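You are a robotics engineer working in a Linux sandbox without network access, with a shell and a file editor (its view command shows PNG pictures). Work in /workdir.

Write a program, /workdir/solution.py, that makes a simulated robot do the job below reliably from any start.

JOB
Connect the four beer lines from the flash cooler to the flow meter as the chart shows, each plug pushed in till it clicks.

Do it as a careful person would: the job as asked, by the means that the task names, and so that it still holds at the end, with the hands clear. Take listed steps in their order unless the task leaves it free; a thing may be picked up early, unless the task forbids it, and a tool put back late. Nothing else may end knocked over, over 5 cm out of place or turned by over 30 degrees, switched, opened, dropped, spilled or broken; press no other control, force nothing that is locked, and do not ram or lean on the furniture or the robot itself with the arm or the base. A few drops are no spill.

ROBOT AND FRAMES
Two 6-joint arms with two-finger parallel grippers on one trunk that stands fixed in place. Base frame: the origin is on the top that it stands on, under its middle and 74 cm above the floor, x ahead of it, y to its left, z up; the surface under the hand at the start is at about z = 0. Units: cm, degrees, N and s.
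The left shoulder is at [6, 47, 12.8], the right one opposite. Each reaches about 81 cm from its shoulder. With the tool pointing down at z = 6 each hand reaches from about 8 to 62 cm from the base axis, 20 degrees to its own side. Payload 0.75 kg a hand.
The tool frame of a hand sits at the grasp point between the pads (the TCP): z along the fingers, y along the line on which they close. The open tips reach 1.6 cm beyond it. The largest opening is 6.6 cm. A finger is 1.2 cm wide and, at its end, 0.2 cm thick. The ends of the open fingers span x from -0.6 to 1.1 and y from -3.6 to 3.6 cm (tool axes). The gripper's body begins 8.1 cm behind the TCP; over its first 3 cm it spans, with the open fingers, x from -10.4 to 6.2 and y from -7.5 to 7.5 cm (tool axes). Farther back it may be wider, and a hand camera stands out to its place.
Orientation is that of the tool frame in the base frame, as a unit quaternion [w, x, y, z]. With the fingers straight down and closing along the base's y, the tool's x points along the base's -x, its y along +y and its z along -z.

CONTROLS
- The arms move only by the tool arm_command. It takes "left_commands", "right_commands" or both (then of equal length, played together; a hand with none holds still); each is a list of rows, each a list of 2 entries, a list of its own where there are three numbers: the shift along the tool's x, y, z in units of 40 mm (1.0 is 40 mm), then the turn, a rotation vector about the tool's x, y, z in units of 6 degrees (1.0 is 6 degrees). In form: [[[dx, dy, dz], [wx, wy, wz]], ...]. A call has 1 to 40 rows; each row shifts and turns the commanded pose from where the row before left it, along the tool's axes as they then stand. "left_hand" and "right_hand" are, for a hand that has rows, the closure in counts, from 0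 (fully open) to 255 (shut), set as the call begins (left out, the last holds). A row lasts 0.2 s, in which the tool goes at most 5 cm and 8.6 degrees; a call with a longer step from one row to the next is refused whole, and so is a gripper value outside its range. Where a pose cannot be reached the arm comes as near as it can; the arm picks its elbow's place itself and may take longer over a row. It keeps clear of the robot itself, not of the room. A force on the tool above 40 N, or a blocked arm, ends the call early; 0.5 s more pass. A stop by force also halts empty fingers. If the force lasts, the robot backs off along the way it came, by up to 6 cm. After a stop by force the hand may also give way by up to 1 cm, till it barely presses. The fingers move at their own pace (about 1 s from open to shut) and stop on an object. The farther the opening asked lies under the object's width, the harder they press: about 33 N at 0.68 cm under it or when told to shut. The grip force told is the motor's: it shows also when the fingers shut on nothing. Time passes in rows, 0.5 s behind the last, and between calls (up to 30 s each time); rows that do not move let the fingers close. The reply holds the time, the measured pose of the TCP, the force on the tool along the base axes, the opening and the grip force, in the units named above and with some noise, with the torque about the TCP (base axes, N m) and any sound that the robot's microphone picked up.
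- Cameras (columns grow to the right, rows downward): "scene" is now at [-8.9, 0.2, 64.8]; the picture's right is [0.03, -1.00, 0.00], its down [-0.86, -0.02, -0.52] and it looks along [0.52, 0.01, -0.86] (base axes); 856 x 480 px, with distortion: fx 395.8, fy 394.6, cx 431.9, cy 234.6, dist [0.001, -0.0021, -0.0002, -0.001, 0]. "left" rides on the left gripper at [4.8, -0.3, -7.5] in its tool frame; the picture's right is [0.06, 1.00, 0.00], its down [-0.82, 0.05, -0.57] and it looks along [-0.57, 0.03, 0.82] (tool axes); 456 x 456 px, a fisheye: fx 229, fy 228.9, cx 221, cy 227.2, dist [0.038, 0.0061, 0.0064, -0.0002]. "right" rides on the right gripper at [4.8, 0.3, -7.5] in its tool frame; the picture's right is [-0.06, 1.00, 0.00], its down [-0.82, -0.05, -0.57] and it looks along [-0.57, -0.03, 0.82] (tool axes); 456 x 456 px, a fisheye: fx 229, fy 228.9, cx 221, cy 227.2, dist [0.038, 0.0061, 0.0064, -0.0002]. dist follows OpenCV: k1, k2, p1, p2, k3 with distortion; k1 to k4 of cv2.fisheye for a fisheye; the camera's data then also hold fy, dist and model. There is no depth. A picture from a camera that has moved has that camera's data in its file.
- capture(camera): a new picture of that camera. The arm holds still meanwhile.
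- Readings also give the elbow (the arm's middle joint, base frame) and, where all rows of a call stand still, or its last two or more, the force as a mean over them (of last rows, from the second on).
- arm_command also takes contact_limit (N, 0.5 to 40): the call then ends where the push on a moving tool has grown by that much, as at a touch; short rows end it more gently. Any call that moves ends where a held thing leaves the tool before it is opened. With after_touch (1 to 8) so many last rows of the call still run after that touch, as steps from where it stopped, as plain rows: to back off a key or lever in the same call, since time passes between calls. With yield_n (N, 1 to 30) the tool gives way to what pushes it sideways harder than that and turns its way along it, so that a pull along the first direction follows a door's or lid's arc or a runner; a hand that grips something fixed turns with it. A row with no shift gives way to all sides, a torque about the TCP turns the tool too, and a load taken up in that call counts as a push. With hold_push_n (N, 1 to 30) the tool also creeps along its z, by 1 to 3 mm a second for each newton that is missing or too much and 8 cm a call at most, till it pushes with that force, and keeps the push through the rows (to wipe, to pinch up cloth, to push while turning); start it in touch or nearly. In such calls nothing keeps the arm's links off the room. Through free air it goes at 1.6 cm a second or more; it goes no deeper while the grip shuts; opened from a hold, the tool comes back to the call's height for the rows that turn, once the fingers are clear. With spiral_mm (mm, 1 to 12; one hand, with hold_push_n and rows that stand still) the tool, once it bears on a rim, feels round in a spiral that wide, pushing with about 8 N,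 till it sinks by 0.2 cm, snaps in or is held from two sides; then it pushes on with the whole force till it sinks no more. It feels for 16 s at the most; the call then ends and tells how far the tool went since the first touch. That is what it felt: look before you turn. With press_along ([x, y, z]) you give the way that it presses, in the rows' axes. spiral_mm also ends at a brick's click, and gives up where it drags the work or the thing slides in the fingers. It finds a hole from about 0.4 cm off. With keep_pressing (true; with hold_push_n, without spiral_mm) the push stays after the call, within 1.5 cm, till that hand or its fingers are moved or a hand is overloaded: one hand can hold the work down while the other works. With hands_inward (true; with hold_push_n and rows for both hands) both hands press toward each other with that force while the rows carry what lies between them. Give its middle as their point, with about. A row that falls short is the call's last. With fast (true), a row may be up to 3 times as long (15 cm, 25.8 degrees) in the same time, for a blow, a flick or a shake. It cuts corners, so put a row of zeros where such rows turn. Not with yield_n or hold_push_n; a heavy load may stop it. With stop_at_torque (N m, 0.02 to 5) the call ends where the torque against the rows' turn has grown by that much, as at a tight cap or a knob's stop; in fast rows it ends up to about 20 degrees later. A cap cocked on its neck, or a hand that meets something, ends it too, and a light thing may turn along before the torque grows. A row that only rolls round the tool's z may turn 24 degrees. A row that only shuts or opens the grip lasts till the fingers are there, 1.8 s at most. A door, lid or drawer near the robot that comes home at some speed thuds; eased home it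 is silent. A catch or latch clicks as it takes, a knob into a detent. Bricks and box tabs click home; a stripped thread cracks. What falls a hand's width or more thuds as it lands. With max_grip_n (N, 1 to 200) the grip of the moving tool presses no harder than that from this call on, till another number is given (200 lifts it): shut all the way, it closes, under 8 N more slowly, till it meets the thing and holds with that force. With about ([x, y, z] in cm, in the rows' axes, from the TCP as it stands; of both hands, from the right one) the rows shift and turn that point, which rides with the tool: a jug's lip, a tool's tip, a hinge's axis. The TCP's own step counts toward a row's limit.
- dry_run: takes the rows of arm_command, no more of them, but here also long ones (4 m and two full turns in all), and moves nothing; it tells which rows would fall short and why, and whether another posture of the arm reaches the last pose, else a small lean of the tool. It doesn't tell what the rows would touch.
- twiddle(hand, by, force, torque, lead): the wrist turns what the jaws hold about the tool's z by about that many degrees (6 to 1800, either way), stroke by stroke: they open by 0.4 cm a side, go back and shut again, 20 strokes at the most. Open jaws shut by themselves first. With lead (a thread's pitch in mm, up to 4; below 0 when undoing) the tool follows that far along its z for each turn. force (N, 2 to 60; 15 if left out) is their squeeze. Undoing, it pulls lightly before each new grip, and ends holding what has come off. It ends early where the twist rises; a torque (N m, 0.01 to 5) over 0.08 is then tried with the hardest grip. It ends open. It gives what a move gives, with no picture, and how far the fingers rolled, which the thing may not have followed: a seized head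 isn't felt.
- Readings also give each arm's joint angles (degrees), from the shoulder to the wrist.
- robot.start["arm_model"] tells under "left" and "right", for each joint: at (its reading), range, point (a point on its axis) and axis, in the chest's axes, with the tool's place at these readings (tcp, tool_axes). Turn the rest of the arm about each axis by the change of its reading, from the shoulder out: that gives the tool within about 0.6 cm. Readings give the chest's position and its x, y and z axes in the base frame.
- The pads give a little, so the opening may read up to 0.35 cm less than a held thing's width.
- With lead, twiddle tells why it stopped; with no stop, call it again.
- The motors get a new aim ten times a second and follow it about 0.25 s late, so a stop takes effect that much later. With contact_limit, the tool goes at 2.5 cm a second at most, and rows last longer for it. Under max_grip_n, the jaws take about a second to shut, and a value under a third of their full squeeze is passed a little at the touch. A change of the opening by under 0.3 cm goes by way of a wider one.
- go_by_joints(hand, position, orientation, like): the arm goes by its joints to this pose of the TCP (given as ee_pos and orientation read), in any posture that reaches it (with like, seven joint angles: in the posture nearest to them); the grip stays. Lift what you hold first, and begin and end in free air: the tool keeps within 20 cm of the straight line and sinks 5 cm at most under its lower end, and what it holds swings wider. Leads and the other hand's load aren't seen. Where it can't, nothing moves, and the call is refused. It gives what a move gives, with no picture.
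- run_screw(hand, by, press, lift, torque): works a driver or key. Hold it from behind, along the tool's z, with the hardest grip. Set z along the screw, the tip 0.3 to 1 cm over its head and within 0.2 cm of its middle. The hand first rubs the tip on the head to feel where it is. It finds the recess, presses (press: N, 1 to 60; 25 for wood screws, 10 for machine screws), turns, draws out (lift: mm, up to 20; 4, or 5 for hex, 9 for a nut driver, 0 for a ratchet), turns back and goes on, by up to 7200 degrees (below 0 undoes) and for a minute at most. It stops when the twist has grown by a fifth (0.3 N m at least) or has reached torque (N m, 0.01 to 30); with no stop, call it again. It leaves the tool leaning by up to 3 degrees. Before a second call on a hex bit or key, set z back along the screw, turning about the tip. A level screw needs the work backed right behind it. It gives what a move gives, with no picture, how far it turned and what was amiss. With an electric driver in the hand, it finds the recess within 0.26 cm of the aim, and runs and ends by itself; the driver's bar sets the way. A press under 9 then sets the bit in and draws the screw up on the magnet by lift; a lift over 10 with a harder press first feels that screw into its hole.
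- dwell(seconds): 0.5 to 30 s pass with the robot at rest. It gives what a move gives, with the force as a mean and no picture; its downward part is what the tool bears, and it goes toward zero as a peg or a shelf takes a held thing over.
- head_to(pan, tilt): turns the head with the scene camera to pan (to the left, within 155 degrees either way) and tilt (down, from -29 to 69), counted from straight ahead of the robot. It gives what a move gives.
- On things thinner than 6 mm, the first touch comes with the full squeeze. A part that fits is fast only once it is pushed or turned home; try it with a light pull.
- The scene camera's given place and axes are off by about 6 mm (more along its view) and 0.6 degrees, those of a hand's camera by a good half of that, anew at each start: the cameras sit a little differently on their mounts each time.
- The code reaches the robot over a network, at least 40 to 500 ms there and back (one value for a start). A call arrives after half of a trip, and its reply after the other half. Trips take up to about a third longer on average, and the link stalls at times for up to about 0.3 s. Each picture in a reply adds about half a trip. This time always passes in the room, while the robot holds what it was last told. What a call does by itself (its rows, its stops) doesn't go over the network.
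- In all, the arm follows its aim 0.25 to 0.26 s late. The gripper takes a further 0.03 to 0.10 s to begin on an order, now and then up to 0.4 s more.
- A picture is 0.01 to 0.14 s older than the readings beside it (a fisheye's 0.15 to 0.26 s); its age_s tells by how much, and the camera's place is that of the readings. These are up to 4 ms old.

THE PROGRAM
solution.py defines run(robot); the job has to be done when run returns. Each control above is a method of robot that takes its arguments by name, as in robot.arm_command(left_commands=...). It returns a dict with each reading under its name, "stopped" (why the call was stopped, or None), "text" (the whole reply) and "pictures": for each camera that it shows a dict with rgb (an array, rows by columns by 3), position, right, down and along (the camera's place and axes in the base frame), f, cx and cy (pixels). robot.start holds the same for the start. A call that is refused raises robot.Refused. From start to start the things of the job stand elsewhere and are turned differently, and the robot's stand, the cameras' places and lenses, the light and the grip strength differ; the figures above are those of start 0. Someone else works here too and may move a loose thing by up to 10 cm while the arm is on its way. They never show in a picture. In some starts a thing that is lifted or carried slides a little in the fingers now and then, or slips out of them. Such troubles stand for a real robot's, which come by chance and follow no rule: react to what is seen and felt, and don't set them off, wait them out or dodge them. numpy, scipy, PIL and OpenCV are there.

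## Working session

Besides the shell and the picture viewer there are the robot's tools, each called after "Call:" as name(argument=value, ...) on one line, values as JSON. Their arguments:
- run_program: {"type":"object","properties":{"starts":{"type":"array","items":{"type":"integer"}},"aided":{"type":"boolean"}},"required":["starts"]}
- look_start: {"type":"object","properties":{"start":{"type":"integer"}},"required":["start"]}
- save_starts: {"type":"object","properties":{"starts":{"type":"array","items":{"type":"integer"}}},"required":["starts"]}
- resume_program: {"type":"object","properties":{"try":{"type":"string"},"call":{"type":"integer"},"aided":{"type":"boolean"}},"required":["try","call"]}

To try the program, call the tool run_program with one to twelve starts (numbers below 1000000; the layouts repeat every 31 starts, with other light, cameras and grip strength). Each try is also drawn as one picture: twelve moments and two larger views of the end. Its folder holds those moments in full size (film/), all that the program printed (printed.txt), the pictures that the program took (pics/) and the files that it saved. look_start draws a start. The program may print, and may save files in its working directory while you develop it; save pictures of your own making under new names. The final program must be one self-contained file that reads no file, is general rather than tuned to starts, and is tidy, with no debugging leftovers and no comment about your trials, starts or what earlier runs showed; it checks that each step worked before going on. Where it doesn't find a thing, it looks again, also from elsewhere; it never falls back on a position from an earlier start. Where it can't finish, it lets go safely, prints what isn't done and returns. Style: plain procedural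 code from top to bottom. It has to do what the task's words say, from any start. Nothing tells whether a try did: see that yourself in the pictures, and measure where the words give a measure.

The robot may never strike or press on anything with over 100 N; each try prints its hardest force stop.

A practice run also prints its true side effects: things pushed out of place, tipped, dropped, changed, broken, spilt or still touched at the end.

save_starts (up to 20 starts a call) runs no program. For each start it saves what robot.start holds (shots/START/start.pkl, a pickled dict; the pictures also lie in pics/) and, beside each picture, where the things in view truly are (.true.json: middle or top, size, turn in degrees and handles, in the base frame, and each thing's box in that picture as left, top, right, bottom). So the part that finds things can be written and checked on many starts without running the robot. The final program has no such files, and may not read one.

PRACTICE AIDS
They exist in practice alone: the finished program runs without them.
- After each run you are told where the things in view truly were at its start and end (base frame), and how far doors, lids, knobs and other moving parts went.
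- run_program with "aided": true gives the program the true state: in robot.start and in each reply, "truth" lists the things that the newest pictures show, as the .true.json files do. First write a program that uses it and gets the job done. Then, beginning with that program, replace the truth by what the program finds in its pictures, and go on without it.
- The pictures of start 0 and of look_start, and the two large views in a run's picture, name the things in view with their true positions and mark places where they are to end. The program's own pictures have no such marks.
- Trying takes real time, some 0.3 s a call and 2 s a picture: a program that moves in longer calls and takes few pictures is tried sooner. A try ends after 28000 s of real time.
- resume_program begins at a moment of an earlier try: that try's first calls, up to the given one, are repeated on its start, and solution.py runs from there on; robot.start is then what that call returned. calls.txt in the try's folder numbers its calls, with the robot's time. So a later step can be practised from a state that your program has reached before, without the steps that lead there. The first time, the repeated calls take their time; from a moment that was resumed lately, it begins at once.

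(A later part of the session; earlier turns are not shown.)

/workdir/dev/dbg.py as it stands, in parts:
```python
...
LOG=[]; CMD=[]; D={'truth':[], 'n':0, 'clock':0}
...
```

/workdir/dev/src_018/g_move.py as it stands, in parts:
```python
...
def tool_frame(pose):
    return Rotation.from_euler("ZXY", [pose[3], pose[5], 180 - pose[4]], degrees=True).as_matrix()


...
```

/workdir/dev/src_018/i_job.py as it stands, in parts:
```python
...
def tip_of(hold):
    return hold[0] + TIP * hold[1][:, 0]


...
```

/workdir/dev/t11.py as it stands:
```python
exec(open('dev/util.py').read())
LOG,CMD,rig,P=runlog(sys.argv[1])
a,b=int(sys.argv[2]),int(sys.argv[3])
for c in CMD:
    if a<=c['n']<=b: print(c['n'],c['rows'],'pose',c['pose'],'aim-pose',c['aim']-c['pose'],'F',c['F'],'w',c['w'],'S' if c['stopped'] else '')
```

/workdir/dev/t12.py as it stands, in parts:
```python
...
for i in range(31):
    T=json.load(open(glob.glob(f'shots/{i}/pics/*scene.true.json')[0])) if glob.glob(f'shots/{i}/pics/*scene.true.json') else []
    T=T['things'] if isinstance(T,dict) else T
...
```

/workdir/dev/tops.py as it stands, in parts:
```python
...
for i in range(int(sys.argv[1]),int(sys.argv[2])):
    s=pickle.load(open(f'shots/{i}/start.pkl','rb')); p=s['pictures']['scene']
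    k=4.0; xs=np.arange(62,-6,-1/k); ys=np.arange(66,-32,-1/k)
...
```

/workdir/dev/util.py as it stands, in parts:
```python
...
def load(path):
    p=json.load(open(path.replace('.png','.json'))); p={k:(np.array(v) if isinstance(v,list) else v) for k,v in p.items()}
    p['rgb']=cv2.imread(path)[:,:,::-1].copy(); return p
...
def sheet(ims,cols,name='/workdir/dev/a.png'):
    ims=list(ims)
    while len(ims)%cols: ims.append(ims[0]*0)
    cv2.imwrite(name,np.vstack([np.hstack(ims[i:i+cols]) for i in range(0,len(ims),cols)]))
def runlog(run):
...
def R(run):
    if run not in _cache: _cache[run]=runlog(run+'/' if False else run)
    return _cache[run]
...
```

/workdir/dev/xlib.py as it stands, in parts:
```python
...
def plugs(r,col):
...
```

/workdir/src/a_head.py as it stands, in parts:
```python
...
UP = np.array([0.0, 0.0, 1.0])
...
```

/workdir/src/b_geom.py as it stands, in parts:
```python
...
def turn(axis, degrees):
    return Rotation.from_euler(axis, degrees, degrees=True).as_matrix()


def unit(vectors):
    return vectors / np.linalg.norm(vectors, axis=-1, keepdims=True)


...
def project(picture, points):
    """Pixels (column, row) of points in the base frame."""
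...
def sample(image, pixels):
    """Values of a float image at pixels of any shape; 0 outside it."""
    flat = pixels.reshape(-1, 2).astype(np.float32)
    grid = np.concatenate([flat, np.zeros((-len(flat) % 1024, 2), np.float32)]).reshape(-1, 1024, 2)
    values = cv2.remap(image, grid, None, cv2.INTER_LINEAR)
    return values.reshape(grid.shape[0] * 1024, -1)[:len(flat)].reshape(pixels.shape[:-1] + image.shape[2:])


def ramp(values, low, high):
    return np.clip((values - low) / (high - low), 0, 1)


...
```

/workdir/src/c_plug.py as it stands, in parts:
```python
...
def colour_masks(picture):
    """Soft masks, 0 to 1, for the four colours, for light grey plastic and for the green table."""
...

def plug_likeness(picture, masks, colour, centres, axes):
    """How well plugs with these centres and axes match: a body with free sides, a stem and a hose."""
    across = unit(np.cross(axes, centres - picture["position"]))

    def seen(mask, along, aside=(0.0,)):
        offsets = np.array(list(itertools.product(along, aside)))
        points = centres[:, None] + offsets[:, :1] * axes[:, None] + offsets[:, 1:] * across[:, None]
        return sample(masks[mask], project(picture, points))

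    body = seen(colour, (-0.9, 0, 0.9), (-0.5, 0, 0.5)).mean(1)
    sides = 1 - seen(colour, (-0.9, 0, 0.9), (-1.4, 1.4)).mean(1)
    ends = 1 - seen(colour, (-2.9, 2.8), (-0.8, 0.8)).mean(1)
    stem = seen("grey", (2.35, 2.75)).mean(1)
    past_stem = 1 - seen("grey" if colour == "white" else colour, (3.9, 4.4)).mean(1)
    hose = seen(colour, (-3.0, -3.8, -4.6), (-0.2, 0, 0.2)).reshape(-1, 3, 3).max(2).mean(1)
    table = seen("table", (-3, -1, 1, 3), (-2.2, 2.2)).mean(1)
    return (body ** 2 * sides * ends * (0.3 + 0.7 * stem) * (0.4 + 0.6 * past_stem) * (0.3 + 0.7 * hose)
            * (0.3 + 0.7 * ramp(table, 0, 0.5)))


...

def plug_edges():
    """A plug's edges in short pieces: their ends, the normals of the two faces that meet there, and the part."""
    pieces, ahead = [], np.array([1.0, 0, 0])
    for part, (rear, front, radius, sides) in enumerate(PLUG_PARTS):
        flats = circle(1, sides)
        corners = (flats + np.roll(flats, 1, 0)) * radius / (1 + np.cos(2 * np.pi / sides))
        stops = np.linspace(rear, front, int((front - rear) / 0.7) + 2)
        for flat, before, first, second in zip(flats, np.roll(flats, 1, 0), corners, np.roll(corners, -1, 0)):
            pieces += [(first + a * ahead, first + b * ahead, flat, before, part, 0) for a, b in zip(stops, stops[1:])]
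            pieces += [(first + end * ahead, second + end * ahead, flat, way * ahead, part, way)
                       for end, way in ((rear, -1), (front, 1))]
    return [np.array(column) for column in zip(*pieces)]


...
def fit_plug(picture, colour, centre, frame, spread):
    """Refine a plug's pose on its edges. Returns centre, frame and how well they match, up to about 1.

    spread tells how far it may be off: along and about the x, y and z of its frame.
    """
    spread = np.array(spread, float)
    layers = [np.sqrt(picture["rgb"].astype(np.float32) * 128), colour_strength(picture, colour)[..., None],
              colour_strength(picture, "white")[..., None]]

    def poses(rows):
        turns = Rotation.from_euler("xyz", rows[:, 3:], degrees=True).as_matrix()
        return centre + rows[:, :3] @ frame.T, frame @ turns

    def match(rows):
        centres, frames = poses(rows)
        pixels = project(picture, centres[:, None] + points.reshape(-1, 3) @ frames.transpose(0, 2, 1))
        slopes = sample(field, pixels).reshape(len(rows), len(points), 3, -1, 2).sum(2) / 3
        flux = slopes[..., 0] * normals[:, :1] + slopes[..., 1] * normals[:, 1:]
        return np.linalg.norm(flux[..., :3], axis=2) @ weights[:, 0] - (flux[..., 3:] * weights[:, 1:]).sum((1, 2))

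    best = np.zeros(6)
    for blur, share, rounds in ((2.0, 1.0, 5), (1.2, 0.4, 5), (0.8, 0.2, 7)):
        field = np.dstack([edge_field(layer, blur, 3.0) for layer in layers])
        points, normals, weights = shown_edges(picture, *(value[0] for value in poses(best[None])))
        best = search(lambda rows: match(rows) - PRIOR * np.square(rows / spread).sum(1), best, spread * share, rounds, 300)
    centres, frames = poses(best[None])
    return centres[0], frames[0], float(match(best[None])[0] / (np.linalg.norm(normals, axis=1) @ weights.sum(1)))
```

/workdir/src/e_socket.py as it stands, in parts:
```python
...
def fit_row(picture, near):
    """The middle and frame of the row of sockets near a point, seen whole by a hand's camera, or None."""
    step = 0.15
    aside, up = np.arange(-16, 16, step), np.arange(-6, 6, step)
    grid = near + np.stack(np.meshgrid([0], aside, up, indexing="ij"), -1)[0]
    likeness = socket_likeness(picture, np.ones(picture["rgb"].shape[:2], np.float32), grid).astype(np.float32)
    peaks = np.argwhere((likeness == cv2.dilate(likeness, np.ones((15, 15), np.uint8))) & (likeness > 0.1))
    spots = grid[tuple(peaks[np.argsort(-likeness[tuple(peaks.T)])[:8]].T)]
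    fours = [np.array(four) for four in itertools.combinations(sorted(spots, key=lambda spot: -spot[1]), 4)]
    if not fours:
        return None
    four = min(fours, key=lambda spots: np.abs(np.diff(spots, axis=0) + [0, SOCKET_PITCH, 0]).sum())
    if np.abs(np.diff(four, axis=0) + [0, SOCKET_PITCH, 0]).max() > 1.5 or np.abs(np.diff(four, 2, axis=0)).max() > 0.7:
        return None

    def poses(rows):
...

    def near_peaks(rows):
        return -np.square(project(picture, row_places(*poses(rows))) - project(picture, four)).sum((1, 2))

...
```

View /workdir/dev/a.png

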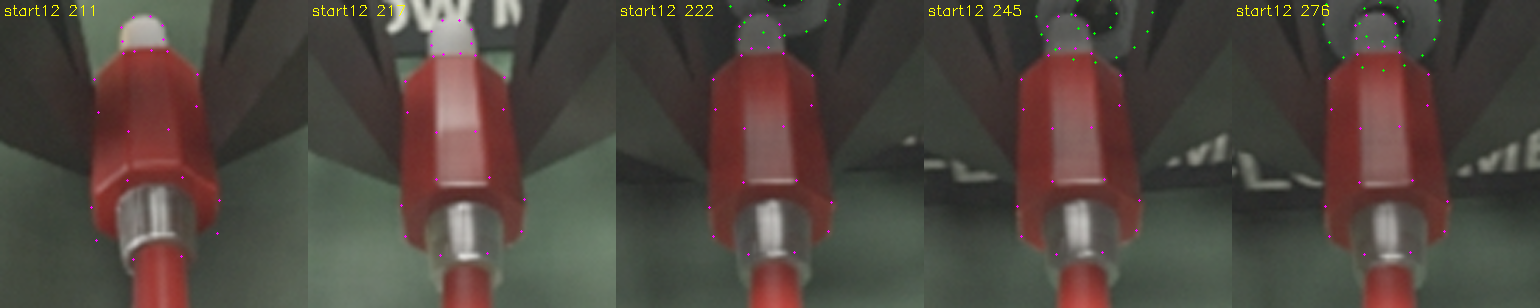

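```bash
cd /workdir; cat > dev/t17.py <<'E'
exec(open('dev/util.py').read())
out={}
for d in sorted(sum([glob.glob(f'runs/{a}*/log.pkl') for a in sys.argv[1:]],[])):
    run=d.split('/')[1]; LOG,CMD,rig,P=runlog(run); C={c['n']:c for c in CMD}
    for i,l in enumerate(LOG):
        if l[0]=='slide_in':
            hand,hold,goal,way,tool=l[2][:5]; j=i-1; ns=[]
            while LOG[j][0] in('press',): ns.append(LOG[j][1]); j-=1
            if not ns: continue
            ns=ns[::-1]; ns=[ns[0]-2,ns[0]-1]+ns[:2]+ns[-1:]
            F=np.array([way,np.cross(UP,way),UP]).T
            offs=[(C[n]['pose'][:3]+tool_frame(C[n]['pose'])@tip_of(hold)-goal)@F for n in ns]
            if len(offs)==5: out.setdefault((hand,'cooler' if goal[1]>17 else 'meter'),[]).append((np.array(offs),l[3]))
for k,v in out.items():
    a=np.array([x[0] for x in v]); ok=np.array([x[1] for x in v]); print(k,len(a),ok.sum())
    for i,name in enumerate(('.8','.35','f0','f3','end')): print('  ',name,a[ok,i].mean(0),a[ok,i].std(0),'miss',a[~ok,i].mean(0) if (~ok).any() else '')
    print('   f0 y',np.sort(a[ok,2,1]),'miss',a[~ok,2,1]); 
E
python3 dev/t17.py 018 017
```

```text
('left', 'meter') 16 15
   .8 [-0.79  0.03  0.12] [0.07 0.06 0.19] miss [-0.7   0.04  0.59]
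   .35 [-0.38 -0.06  0.03] [0.08 0.07 0.09] miss [-0.41  0.01  0.18]
   f0 [ 0.2  -0.04 -0.06] [0.06 0.04 0.03] miss [-0.01 -0.24  0.09]
   f3 [ 0.52 -0.04 -0.08] [0.06 0.04 0.05] miss [ 0.   -0.25  0.07]
   end [ 1.15 -0.05 -0.08] [0.07 0.06 0.04] miss [ 0.   -0.25  0.07]
   f0 y [-0.09 -0.09 -0.07 -0.07 -0.07 -0.06 -0.06 -0.04 -0.04 -0.03 -0.01 -0.    0.01  0.03  0.03] miss [-0.24]
('left', 'cooler') 31 27
   .8 [-0.8   0.03  0.  ] [0.07 0.06 0.06] miss [-0.8   0.03 -0.06]
   .35 [-0.36 -0.01 -0.02] [0.07 0.08 0.06] miss [-0.33 -0.07  0.03]
   f0 [ 0.25 -0.02 -0.06] [0.08 0.04 0.04] miss [ 0.01 -0.14 -0.12]
   f3 [ 0.56 -0.02 -0.07] [0.12 0.06 0.06] miss [ 0.03 -0.15 -0.17]
   end [ 1.13 -0.03 -0.05] [0.07 0.08 0.06] miss [ 0.04 -0.16 -0.19]
   f0 y [-0.1  -0.07 -0.06 -0.06 -0.06 -0.05 -0.05 -0.04 -0.04 -0.03 -0.03 -0.03 -0.02 -0.02 -0.02 -0.02 -0.01 -0.01 -0.01 -0.01 -0.01  0.02  0.02  0.03  0.05  0.06
  0.07] miss [-0.21 -0.2  -0.06 -0.09]
('right', 'meter') 27 19
   .8 [-0.76  0.01  0.04] [0.06 0.08 0.15] miss [-0.79  0.03  0.07]
   .35 [-0.36  0.01  0.01] [0.06 0.06 0.07] miss [-0.33 -0.01  0.02]
   f0 [ 0.22  0.03 -0.05] [0.07 0.06 0.03] miss [ 0.06  0.1  -0.09]
   f3 [ 0.6  -0.   -0.07] [0.1  0.06 0.03] miss [ 0.09  0.11 -0.1 ]
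   end [ 1.14 -0.01 -0.07] [0.07 0.07 0.04] miss [ 0.09  0.11 -0.1 ]
   f0 y [-0.04 -0.04 -0.04 -0.02 -0.02 -0.01 -0.01  0.01  0.02  0.03  0.03  0.04  0.04  0.05  0.05  0.06  0.06  0.07  0.21] miss [0.07 0.07 0.09 0.17 0.05 0.13 0.13 0.09]
```

```bash
cd /workdir; grep -l spiral runs/*/solution.py dev/*.py; grep -h -i "spiral\|felt\|went" runs/00[4-9]*/printed.txt runs/01[0-6]*/printed.txt runs/01[0-6]*/log.txt 2>/dev/null | cut -c1-330 | head -20; awk '$1>=10 && $1<=24' runs/018_start10/log.txt | cut -c1-200; python3 dev/t11.py 018_start10 10 23 | cut -c1-170
```

```text
runs/008_start0/solution.py
spiral 59.0 [42.5  26.67  5.45] lag [ 0.08 -0.26  0.05] [-2.8, 0.4, 2.1] 1.48 [ 41.4   7.5 128.5 -71.9  28.  101.8] ['the left tool went since the first touch: [0.05, -0.22, 0.13]']
  12   13 fit_row ([51.68 23.69  4.66], ypr[ 3.9  0.  -1.4])
  15   19 fit_row ([51.74 -6.47  4.34], ypr[ 3.6  0.  -1.1])
  16   21 move FAILED [33.   -6.73 20.   -0.36 30.    0.03] at [36.54 -7.08 18.86 -0.32 44.92  0.13]
  20   30 fit_row ([51.15 -5.98  5.56], ypr[1.7 0.  0.4])
  24   37 next_step ========== ((yellow, meter), {hand: right, centre: [ 48.85 -23.63   0.8 ], yaw: -80.00, direct: False, score: 7.40}) grasp [ 48.65 -23.86   2.13 100.     5.   -10.  ] to [ 38.21 -1
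10 11 pose [35.77 22.97 19.64  0.05 44.67  0.72] aim-pose [-0.21 -0.37  0.39 -0.23  0.45 -0.96] F [-1.7  2.1 -0.7] w 6.61 
11 5 pose [39.62 23.   14.19  0.11 45.28 -0.04] aim-pose [-0.14  0.31 -0.82  0.23 -0.82  0.59] F [0.6 0.  1.8] w 6.61 
13 13 pose [35.71 -6.93 19.86  0.03 45.18  0.36] aim-pose [-0.22 -0.06 -0.13 -0.46 -0.33 -0.1 ] F [-2.1  7.2 -2.6] w 6.61 
14 5 pose [39.89 -6.73 13.58 -0.36 44.92  0.03] aim-pose [ 0.05  0.19 -0.45  0.76 -0.34  0.58] F [-0.3 -1.1  1.9] w 6.61 
16 5 pose [36.54 -7.08 18.86 -0.32 44.92  0.13] aim-pose [ 0.07  0.21  0.51 -0.47  0.16 -0.81] F [ 2.3 -5.9  0.7] w 6.61 
17 16 pose [23.83 45.4  28.    0.33  0.57 -1.83] aim-pose [ 0.11 -0.35  0.41 -0.4   0.29  1.63] F [-0.3 -0.1 -1.3] w 6.61 
18 15 pose [36.3  -6.62 19.46 -0.27 44.67 -1.25] aim-pose [-0.63  0.18  0.44  0.27  0.42  1.34] F [-1.5 -4.  -1.1] w 6.59 
19 5 pose [39.7  -6.89 13.91 -0.19 44.77 -0.17] aim-pose [ 0.17 -0.17 -0.63 -0.16 -0.1  -0.48] F [-0.5  0.4  1.5] w 6.59 
21 5 pose [36.56 -6.78 18.74  0.02 44.67 -0.26] aim-pose [-0.03  0.11  0.87  0.16  0.36  0.76] F [ 1.  1. -2.] w 6.59 
22 5 pose [33.12 -6.96 19.86 -0.06 30.16 -0.22] aim-pose [ 0.07  0.01  0.82 -0.21  0.09  0.77] F [-0.9  0.3 -1.9] w 6.59 
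23 12 pose [ 23.8  -42.33  28.29  -0.1    0.92   1.6 ] aim-pose [ 0.15  0.27  0.13  0.16 -0.1  -1.26] F [-0.7  0.6  0. ] w 6.59 
```

```bash
cd /workdir; for f in runs/018_*/log.txt runs/017_*/log.txt; do grep -A1 "snap" $f | grep press | awk '{printf "%s ", $5}' ; done; echo; grep -h "press f 25\|press f 21" runs/018_*/log.txt | sed 's/.*press//; s/tcp.*//' | awk '{printf "%s | ", $0; if (NR%3==0) print ""}' | sed 's/off \[[^]]*\]//g' | head -20
cat > dev/charts.py <<'E'
exec(open('dev/util.py').read())
ims=[]
for i in range(31):
    s=pickle.load(open(f'shots/{i}/start.pkl','rb')); p=s['pictures']['scene']
    T=json.load(open(glob.glob(f'shots/{i}/pics/*scene.true.json')[0])); T=T['things'] if isinstance(T,dict) else T
    c=[t for t in T if 'meter' in t['name']]
    if i==0: print([t['name'] for t in T],c)
    c=np.array(c[0].get('centre',c[0].get('middle'))); m=project(p,c+[4,0,12]).astype(int)
    im=cv2.getRectSubPix(p['rgb'][:,:,::-1].copy(),(170,170),(float(m[0]),float(m[1]))); im=cv2.resize(im,None,fx=1.15,fy=1.15,interpolation=cv2.INTER_CUBIC); cv2.putText(im,str(i),(3,190),0,.6,(0,255,255),2); ims.append(im)
sheet(ims,8)
E
python3 dev/charts.py | cut -c1-600
```

```text
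21 21 16 21 20 16 16 16 21 16 21 16 12 21 16 16 16 21 16 16 16 16 16 16 25 16 21 16 16 16 16 16 32 16 21 16 16 16 20 16 21 16 25 21 16 16 16 16 25 16 16 16 21 16 21 21 21 21 25 21 21 
 f 21  F [-26.8   6.4   2.3] w 1.53  |  f 21  F [-15.4  -2.4  -1.3] w 1.55  |  f 21  F [-19.6  -1.   -0.6] w 1.47  | 
 f 21  F [-1.   2.8 -0.6] w 1.46  |  f 25  F [-0.6  2.5 -1. ] w 1.46  |  f 21  F [-20.7  -1.8   0.1] w 1.51  | 
 f 21  F [-21.7   0.5   1.1] w 1.46  |  f 21  F [-18.2  -2.4  -0.5] w 1.46  |  f 25  F [-16.2  -4.6  -5. ] w 1.46  | 
 f 21  F [-18.8  -2.2  -2.1] w 1.46  |  f 21  F [-24.6   2.3   0.8] w 1.47  |  f 21  F [-20.6  -1.    0.1] w 1.46  | 
 f 25  F [-17.9  -1.7  -2.4] w 1.46  |  f 21  F [-22.6   0.1   2. ] w 1.45  |  f 21  F [-35.6   6.1   9.8] w 1.46  | 
 f 25  F [-4.9  1.5  5.6] w 1.45  |  f 25  F [-18.1  -1.1   1.7] w 1.10  |  f 21  F [-14.4  -0.6  -1.7] w 1.55  | 
 f 21  F [-28.3   1.8   7. ] w 1.45  |  f 25  F [-28.9   1.2   5.3] w 1.45  |  f 21  F [-23.2   0.4   1.1] w 1.45  | 
 f 21  F [ 0.9 -0.7 -1.7] w 1.46  |  f 25  F [ 1.2  0.  -1.9] w 1.46  |  f 25  F [-0.7 -0.3  1.1] w 1.05  | 
 f 21  F [-16.   -2.2  -3. ] w 1.44  |  f 21  F [-20.1  -0.7   0.9] w 1.45  |  f 25  F [-24.6  -0.7   3.5] w 1.45  | 
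 f 21  F [-17.9  -1.2  -3.5] w 1.45  |  f 21  F [-15.3  -2.6  -4.1] w 1.45  | ['yellow beer line', 'yellow line plug', 'yellow line plug', 'red beer line', 'red line plug', 'red line plug', 'blue beer line', 'blue line plug', 'blue line plug', 'white beer line', 'white line plug', 'white line plug', 'yellow name slat', 'blue name slat', 'red name slat', 'name slat rest'] []Traceback (most recent call last):
  File "/workdir/dev/charts.py", line 8, in <module>
    c=np.array(c[0].get('centre',c[0].get('middle'))); m=project(p,c+[4,0,12]).astype(int)
               ~^^^
IndexError: list index out of range
```

```bash
cd /workdir; cat > dev/charts.py <<'E'
exec(open('dev/util.py').read())
ims=[]
for i in range(31):
    s=pickle.load(open(f'shots/{i}/start.pkl','rb')); p=s['pictures']['scene']
    zs=np.arange(34,-4,-0.17); ys=np.arange(22,-22,-0.2)
    g=np.array([[[57.,y,z] for y in ys] for z in zs])
    im=sample(p['rgb'][:,:,::-1].astype(np.float32),project(p,g)).astype(np.uint8).copy(); cv2.putText(im,str(i),(3,215),0,.6,(0,255,255),2); ims.append(im)
sheet(ims,7)
E
python3 dev/charts.py
```

```text
(no output)
```

View /workdir/dev/a.png

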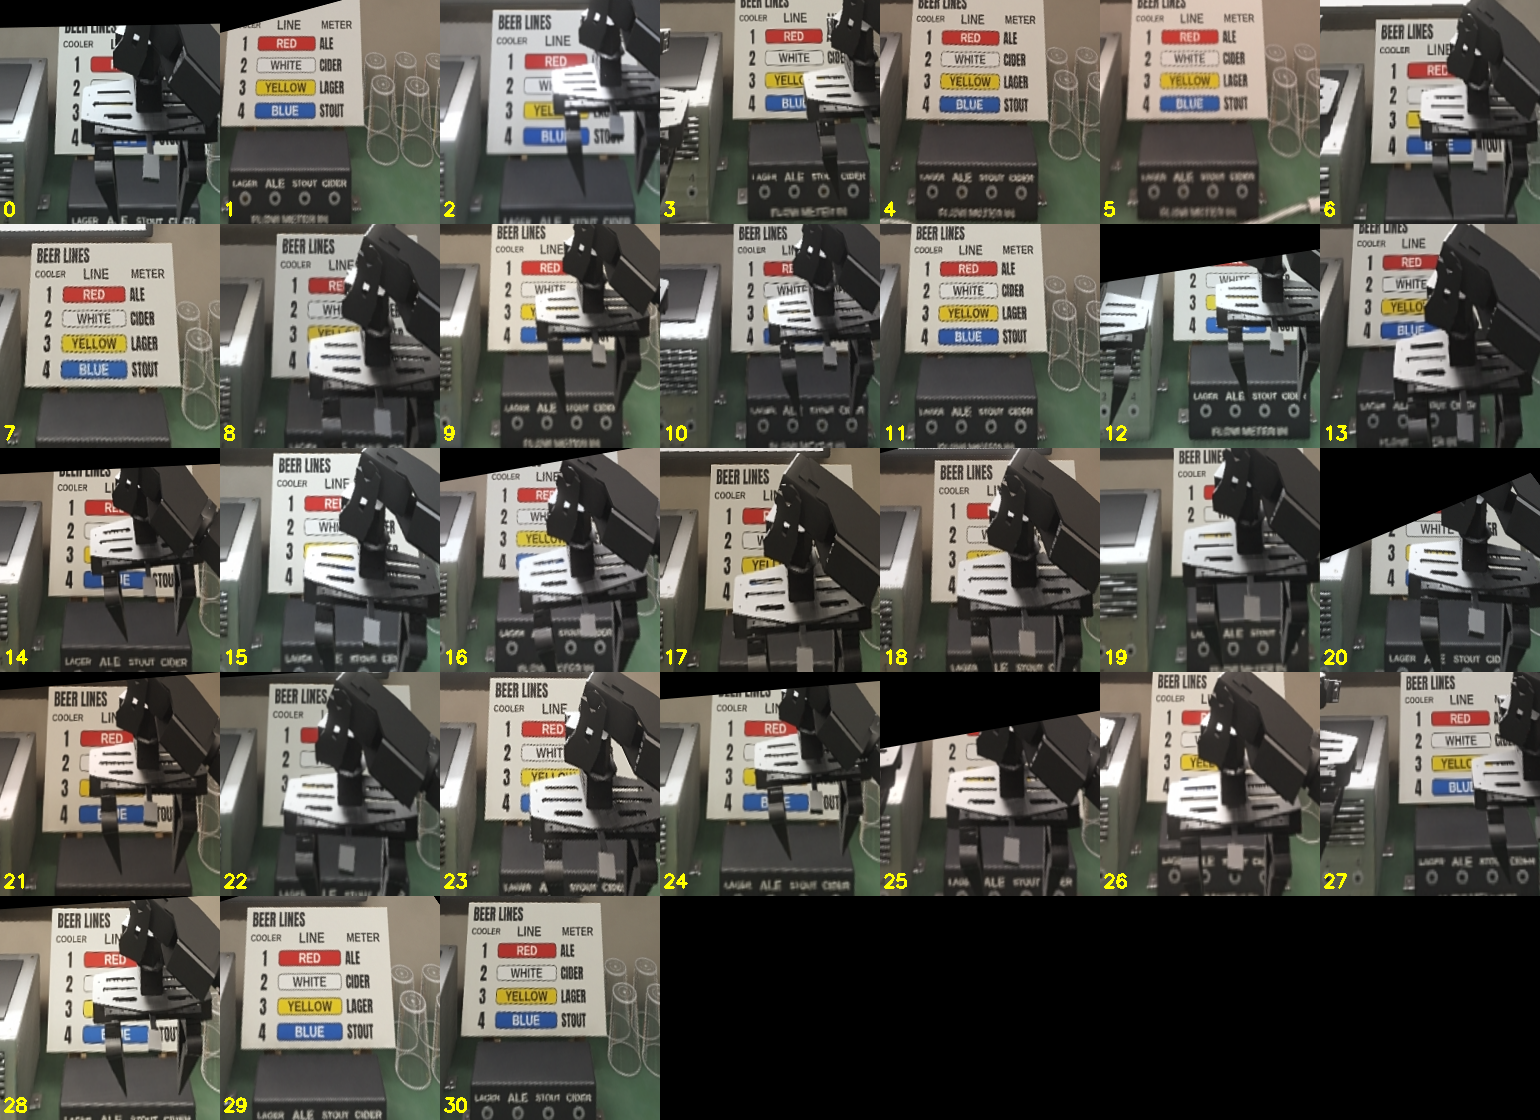

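```bash
cd /workdir; cat > src/a_head.py <<'E'
"""Connect the four beer lines from the flash cooler to the flow meter as the chart shows.

The head camera finds the sockets and the loose plugs. The hands lie a few degrees and up to 2 cm from
their readings, so every grasp and every insertion is aimed with the camera of the hand that does it.
A plug that cannot be taken straight to its socket is first laid elsewhere, or drawn out by its hose.

Lengths are in cm and angles in degrees. A frame is a 3 x 3 matrix whose columns are its axes.
A job is one end of one line: (colour, "cooler" or "meter").
"""
import itertools

import cv2
import numpy as np
from scipy.spatial.transform import Rotation

UP = np.array([0.0, 0.0, 1.0])

# The chart: each line's socket in either unit, counted from the left (the meter has lager, ale, stout, cider).
CHART = {"red": {"cooler": 0, "meter": 1}, "white": {"cooler": 1, "meter": 3},
         "yellow": {"cooler": 2, "meter": 0}, "blue": {"cooler": 3, "meter": 2}}
JOBS = list(itertools.product(CHART, ("meter", "cooler")))
MOST_STEPS = 48

# A plug's frame sits in the middle of its eight-sided body: x toward the tip, z through the upper flat.
BODY_HALF = 1.3
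BODY_RADIUS = 0.8
STEM_RADIUS = 0.38
TIP = 3.0
HOSE_RADIUS = 0.38
# How far from its socket a line reaches without being pulled taut.
LINE_REACH = 46.0
# Body, stem and ferrule as prisms: rear end, front end, radius, number of sides.
PLUG_PARTS = [(-BODY_HALF, BODY_HALF, BODY_RADIUS, 8), (BODY_HALF, TIP - 0.17, STEM_RADIUS, 16), (-2.15, -BODY_HALF, 0.5, 16)]
# The least match of a fitted plug with its picture.
GOOD_FIT = 0.41

# Each unit has a level row of four sockets, a grey ring around a dark bore each.
SOCKET_HEIGHT = 5.0
SOCKET_PITCH = 5.5
RING_RADIUS = 1.06
BORE_RADIUS = 0.41
# A stem slides in freely this far, and needs a push from there.
FIRST_STOP = 1.25
# For each sighting of a bore, the places to try: aside from and above its middle.
BORE_SEARCH = (((0, 0), (0, 0)), ((0, 0), (0, 0.25), (0, -0.25)), ((0, 0), (0.25, 0), (-0.25, 0)))

# Boxes that the hands keep out of, from the middle of a unit's row: the unit itself, then what stands near it.
KEEP_OUT = {
    "cooler": [[[0, -11.3, -9], [30, 11.3, 13.5]], [[-50, 33, -9], [-25, 60, 13]], [[-16, 39, -9], [30, 90, 26]],
               [[3, 30, -9], [30, 60, 60]]],
    "meter": [[[0, -11.3, -9], [9, 11.3, 4.3]], [[8, -18, -9], [30, 18, 35]], [[8, -60, -9], [30, -12, 10]],
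              [[-26.6, -60, -9], [-14.4, -23.3, 0.4]], [[-10, -60, -9], [6, -29.5, 0.4]]],
}
# The head's pole and the feet of the arms, in the base frame.
ROBOT_BOXES = [[[-15, -7, -4], [7, 7, 70]], [[-6, 39, -4], [15, 55, 10]], [[-6, -55, -4], [15, -39, 10]]]

HANDS = ("left", "right")
FULL_OPENING = 6.6
# The fingers end this far beyond the tool centre point, and that point is held this far above a plug's middle.
FINGER_END = 1.6
HOLD_HEIGHT = 1.2
# Balls (x, y, z, radius) in the tool's axes that fill one half of a hand: finger, rail, plate, camera and wrist.
HAND_BALLS = [(0.2, 1.4, 1.3, 0.35), (0.1, 1.7, 0, 0.7), (0, 2, -1.7, 1), (0, 2.2, -3.6, 1.4), (0, 2.4, -6, 2),
              (1.5, 2, -9.6, 2), (-1.5, 2, -9.6, 2), (1.5, 5.8, -9.6, 2), (-1.5, 5.8, -9.6, 2),
              (-6, 0.8, -9.6, 1.9), (-8.8, 0.8, -9.6, 1.9), (4.6, 0.8, -8.8, 2.2),
              (0, 0, -13, 4.2), (0, 0, -16.5, 4.5), (0, 0, -20, 5)]
# The leans with which a hand may take a plug; the tall cooler needs the hand well back.
PITCHES = {"cooler": (45,), "meter": (22, 33, 45)}
ROLLS = (0, -10, 10, -20, 20, -30, 30, -38, 38)
PARK = {"left": np.array([24.0, 45, 28, 0, 0, 0]), "right": np.array([24.0, -42, 28, 0, 0, 0])}
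# Pan and tilt of the head.
VIEWS = ((10, 57), (30, 66), (-15, 62), (10, 45))

# The joints that move, the angle by which each trails its aim, and its stiffness in N m a radian.
JOINTS = [0, 1, 3, 4, 5, 6]
DEAD_BAND = np.array([0.27, 0.5, 0.5, 0.12, 0.12, 0.3])
STIFFNESS = np.array([77.0, 400, 270, 58, 60, 15])
STRAIGHT_ELBOW = 15.0
E
python3 - <<'E'
import re
p='/workdir/src/c_plug.py'; s=open(p).read()
a=s.index('def plug_likeness'); b=s.index('def plug_edges')
s=s[:a]+'''def seen_along(picture, mask, centres, axes, along, aside=(0.0,)):
    """A mask's values at places along and beside the lines with these centres and axes."""
    across = unit(np.cross(axes, centres - picture["position"]))
    offsets = np.array(list(itertools.product(along, aside)))
    points = centres[:, None] + offsets[:, :1] * axes[:, None] + offsets[:, 1:] * across[:, None]
    return sample(mask, project(picture, points))


def plug_likeness(picture, masks, colour, centres, axes):
    """How well plugs with these centres and axes match: a body with free sides, a stem and a hose."""
    def seen(mask, *places):
        return seen_along(picture, masks[mask], centres, axes, *places)

    body = seen(colour, (-0.9, 0, 0.9), (-0.5, 0, 0.5)).mean(1)
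    sides = 1 - seen(colour, (-0.9, 0, 0.9), (-1.4, 1.4)).mean(1)
    ends = 1 - seen(colour, (-2.9, 2.8), (-0.8, 0.8)).mean(1)
    stem = seen("grey", (2.35, 2.75)).mean(1)
    past_stem = 1 - seen("grey" if colour == "white" else colour, (3.9, 4.4)).mean(1)
    hose = seen(colour, (-3.0, -3.8, -4.6), (-0.2, 0, 0.2)).reshape(-1, 3, 3).max(2).mean(1)
    table = seen("table", (-3, -1, 1, 3), (-2.2, 2.2)).mean(1)
    return (body ** 2 * sides * ends * (0.3 + 0.7 * stem) * (0.4 + 0.6 * past_stem) * (0.3 + 0.7 * hose)
            * (0.3 + 0.7 * ramp(table, 0, 0.5)))


def hose_likeness(picture, masks, colour, centres, axes):
    """How well a hose with bare table on both sides matches at these centres and axes."""
    hose = seen_along(picture, masks[colour], centres, axes, (-2, -1, 0, 1, 2), (-0.15, 0, 0.15)).mean(1)
    table = seen_along(picture, masks["table"], centres, axes, (-1.5, 0, 1.5), (-1.7, -1, 1, 1.7)).mean(1)
    return hose * table ** 2


def best_places(picture, masks, colour, likeness, near, within, least):
    """Where a likeness peaks above least, on the level of near and around it: (score, centre, yaw), the best first."""
    steps = np.arange(-within, within, 0.3)
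    grid = near + np.stack(np.meshgrid(steps, steps, [0]), -1)[:, :, 0]
    cover = cv2.blur(sample(masks[colour], project(picture, grid)), (3, 3) if likeness is plug_likeness else (1, 1))
    spots = grid[(cover > 0.6) & (cv2.blur(cover, (25, 25)) < 0.45)]
    if not len(spots):
        return []
    yaws = np.arange(-180, 180, 10)
    scores = np.array([likeness(picture, masks, colour, spots, np.tile(turn("z", yaw)[:, 0], (len(spots), 1)))
                       for yaw in yaws])
    found = []
    while scores.max() > least:
        row, spot = np.unravel_index(scores.argmax(), scores.shape)
        found.append((float(scores[row, spot]), spots[spot], float(yaws[row])))
        scores[:, np.linalg.norm(spots - spots[spot], axis=1) < 3.0] = 0
    return found


def find_plugs(picture, masks, colour, near, within):
    return best_places(picture, masks, colour, plug_likeness, np.r_[near[:2], BODY_RADIUS], within, 0.1)


def find_hose(picture, masks, colour, near, within):
    return best_places(picture, masks, colour, hose_likeness, np.r_[near[:2], HOSE_RADIUS], within, 0.5)


'''+s[b:]
s=s.replace('PRIOR * np.square','4 * np.square')
open(p,'w').write(s)
E
cat > dev/t18.py <<'E'
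exec(open('dev/util.py').read())
ims=[]
for a in sys.argv[1:]:
    run,n=a.split(':'); LOG,CMD,rig,P=R(run); ks=[k for k,p in P.items() if p['cam']=='scene']
    k=next((k for k in ks if k>=int(n)),ks[-1]); p=P[k]; m=colour_masks(p)
    im=p['rgb'][:,:,::-1].copy(); t=time.time()
    for col,c in zip(CHART,((0,0,160),(0,0,0),(0,120,160),(255,255,0))):
        for s,x,y in find_hose(p,m,col,np.array([25,18.]),50):
            d=turn('z',y)[:,1]*1.5; q=project(p,np.array([x-d,x+d])).round().astype(int); cv2.line(im,tuple(q[0]),tuple(q[1]),c,1)
        for s,x,y in find_plugs(p,m,col,np.array([25,18.]),50):
            q=project(p,x).round().astype(int); cv2.putText(im,'%s%d'%(col[0],s*100),(q[0]-8,q[1]-5),0,.35,(255,0,255),1)
    print(time.time()-t)
    im=im[20:480,130:760]; im=cv2.resize(im,None,fx=1.2,fy=1.2,interpolation=cv2.INTER_CUBIC); cv2.putText(im,'%s %d'%(run,k),(3,15),0,.6,(0,255,255),2); ims.append(im)
sheet(ims,2)
E
python3 dev/t18.py 018_start10:337 018_start20:0 018_start5:400 018_start8:0
```

```text
2.193885087966919
3.094886302947998
2.482481002807617
2.873389720916748
```

View /workdir/dev/a.png

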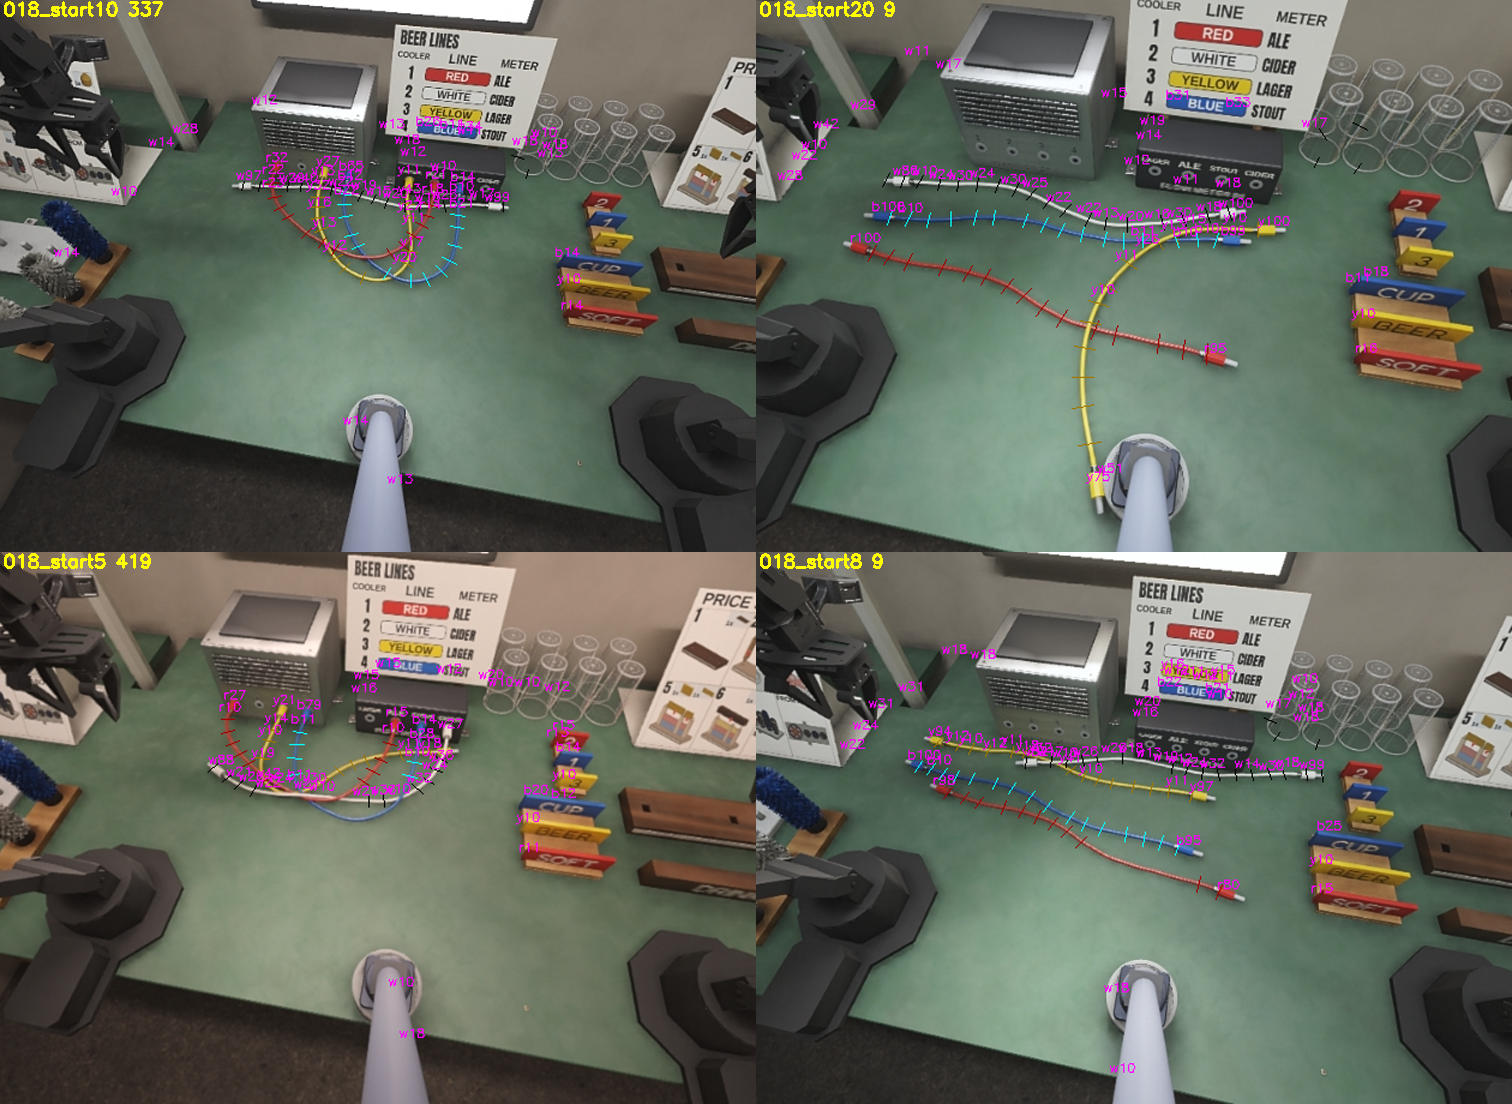

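```bash
cd /workdir; python3 - <<'E'
p='/workdir/src/c_plug.py'; s=open(p).read()
s=s.replace('''    hose = seen_along(picture, masks[colour], centres, axes, (-2, -1, 0, 1, 2), (-0.15, 0, 0.15)).mean(1)
    table = seen_along(picture, masks["table"], centres, axes, (-1.5, 0, 1.5), (-1.7, -1, 1, 1.7)).mean(1)
    return hose * table ** 2''','''    hose = seen_along(picture, masks[colour], centres, axes, (-2, -1, 0, 1, 2), (-0.3, -0.15, 0, 0.15, 0.3))
    table = seen_along(picture, masks["table"], centres, axes, (-1.5, 0, 1.5), (-1.7, -1.1, 1.1, 1.7))
    return np.sqrt(hose.reshape(-1, 5, 5).mean(2)).mean(1) * table.mean(1) ** 2''')
a=s.index('def best_places'); b=s.index('def plug_edges')
s=s[:a]+'''def coloured_spots(picture, mask, near, within, height, least):
    """Places at a height around a point that are at least so strong in a mask, and no part of a wide patch."""
    steps = np.arange(-within, within, 0.3)
    grid = np.stack(np.meshgrid(near[0] + steps, near[1] + steps, [height]), -1)[:, :, 0]
    cover = cv2.blur(sample(mask, project(picture, grid)), (3, 3))
    return grid[(cover > least) & (cv2.blur(cover, (25, 25)) < 0.45)]


def peaks(likeness, spots, yaws, least):
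    """Where a likeness, which takes centres and axes, peaks above least: (score, centre, yaw), the best first."""
    if not len(spots):
        return []
    scores = np.array([likeness(spots, np.tile(turn("z", yaw)[:, 0], (len(spots), 1))) for yaw in yaws])
    found = []
    while scores.max() > least:
        row, spot = np.unravel_index(scores.argmax(), scores.shape)
        found.append((float(scores[row, spot]), spots[spot], float(yaws[row])))
        scores[:, np.linalg.norm(spots - spots[spot], axis=1) < 3.0] = 0
    return found


def find_plugs(picture, masks, colour, near, within):
    """What may be plugs of this colour on the table around a point."""
    spots = coloured_spots(picture, masks[colour], near, within, BODY_RADIUS, 0.6)
    return peaks(partial(plug_likeness, picture, masks, colour), spots, np.arange(-180, 180, 10), 0.1)


def find_hose(picture, masks, colour, near, within):
    """Places around a point where a hose of this colour lies by itself."""
    spots = coloured_spots(picture, masks[colour], near, within, HOSE_RADIUS, 0.3)
    return peaks(partial(hose_likeness, picture, masks, colour), spots, np.arange(-90, 90, 10), 0.5)


'''+s[b:]
open(p,'w').write(s)
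p='/workdir/src/a_head.py'; s=open(p).read()
s=s.replace('import itertools\n','import itertools\nfrom functools import partial\n'); open(p,'w').write(s)
p='/workdir/src/e_socket.py'; s=open(p).read()
s=s.replace('    peaks = np.argwhere(','    tops = np.argwhere(').replace('spots = grid[tuple(peaks[np.argsort(-likeness[tuple(peaks.T)])[:8]].T)]','spots = grid[tuple(tops[np.argsort(-likeness[tuple(tops.T)])[:8]].T)]').replace('near_peaks','near_spots')
open(p,'w').write(s)
E
sed -i 's/        for s,x,y in find_plugs(p,m,col,np.array(\[25,18.\]),50):/        for s,x,y in [f for f in find_plugs(p,m,col,np.array([25,18.]),50) if f[0]>.3]:/' dev/t18.py
python3 dev/t18.py 018_start10:337 018_start20:0 018_start5:400 018_start8:0
```

```text
2.5185964107513428
2.4172685146331787
2.412132978439331
2.906501293182373
```

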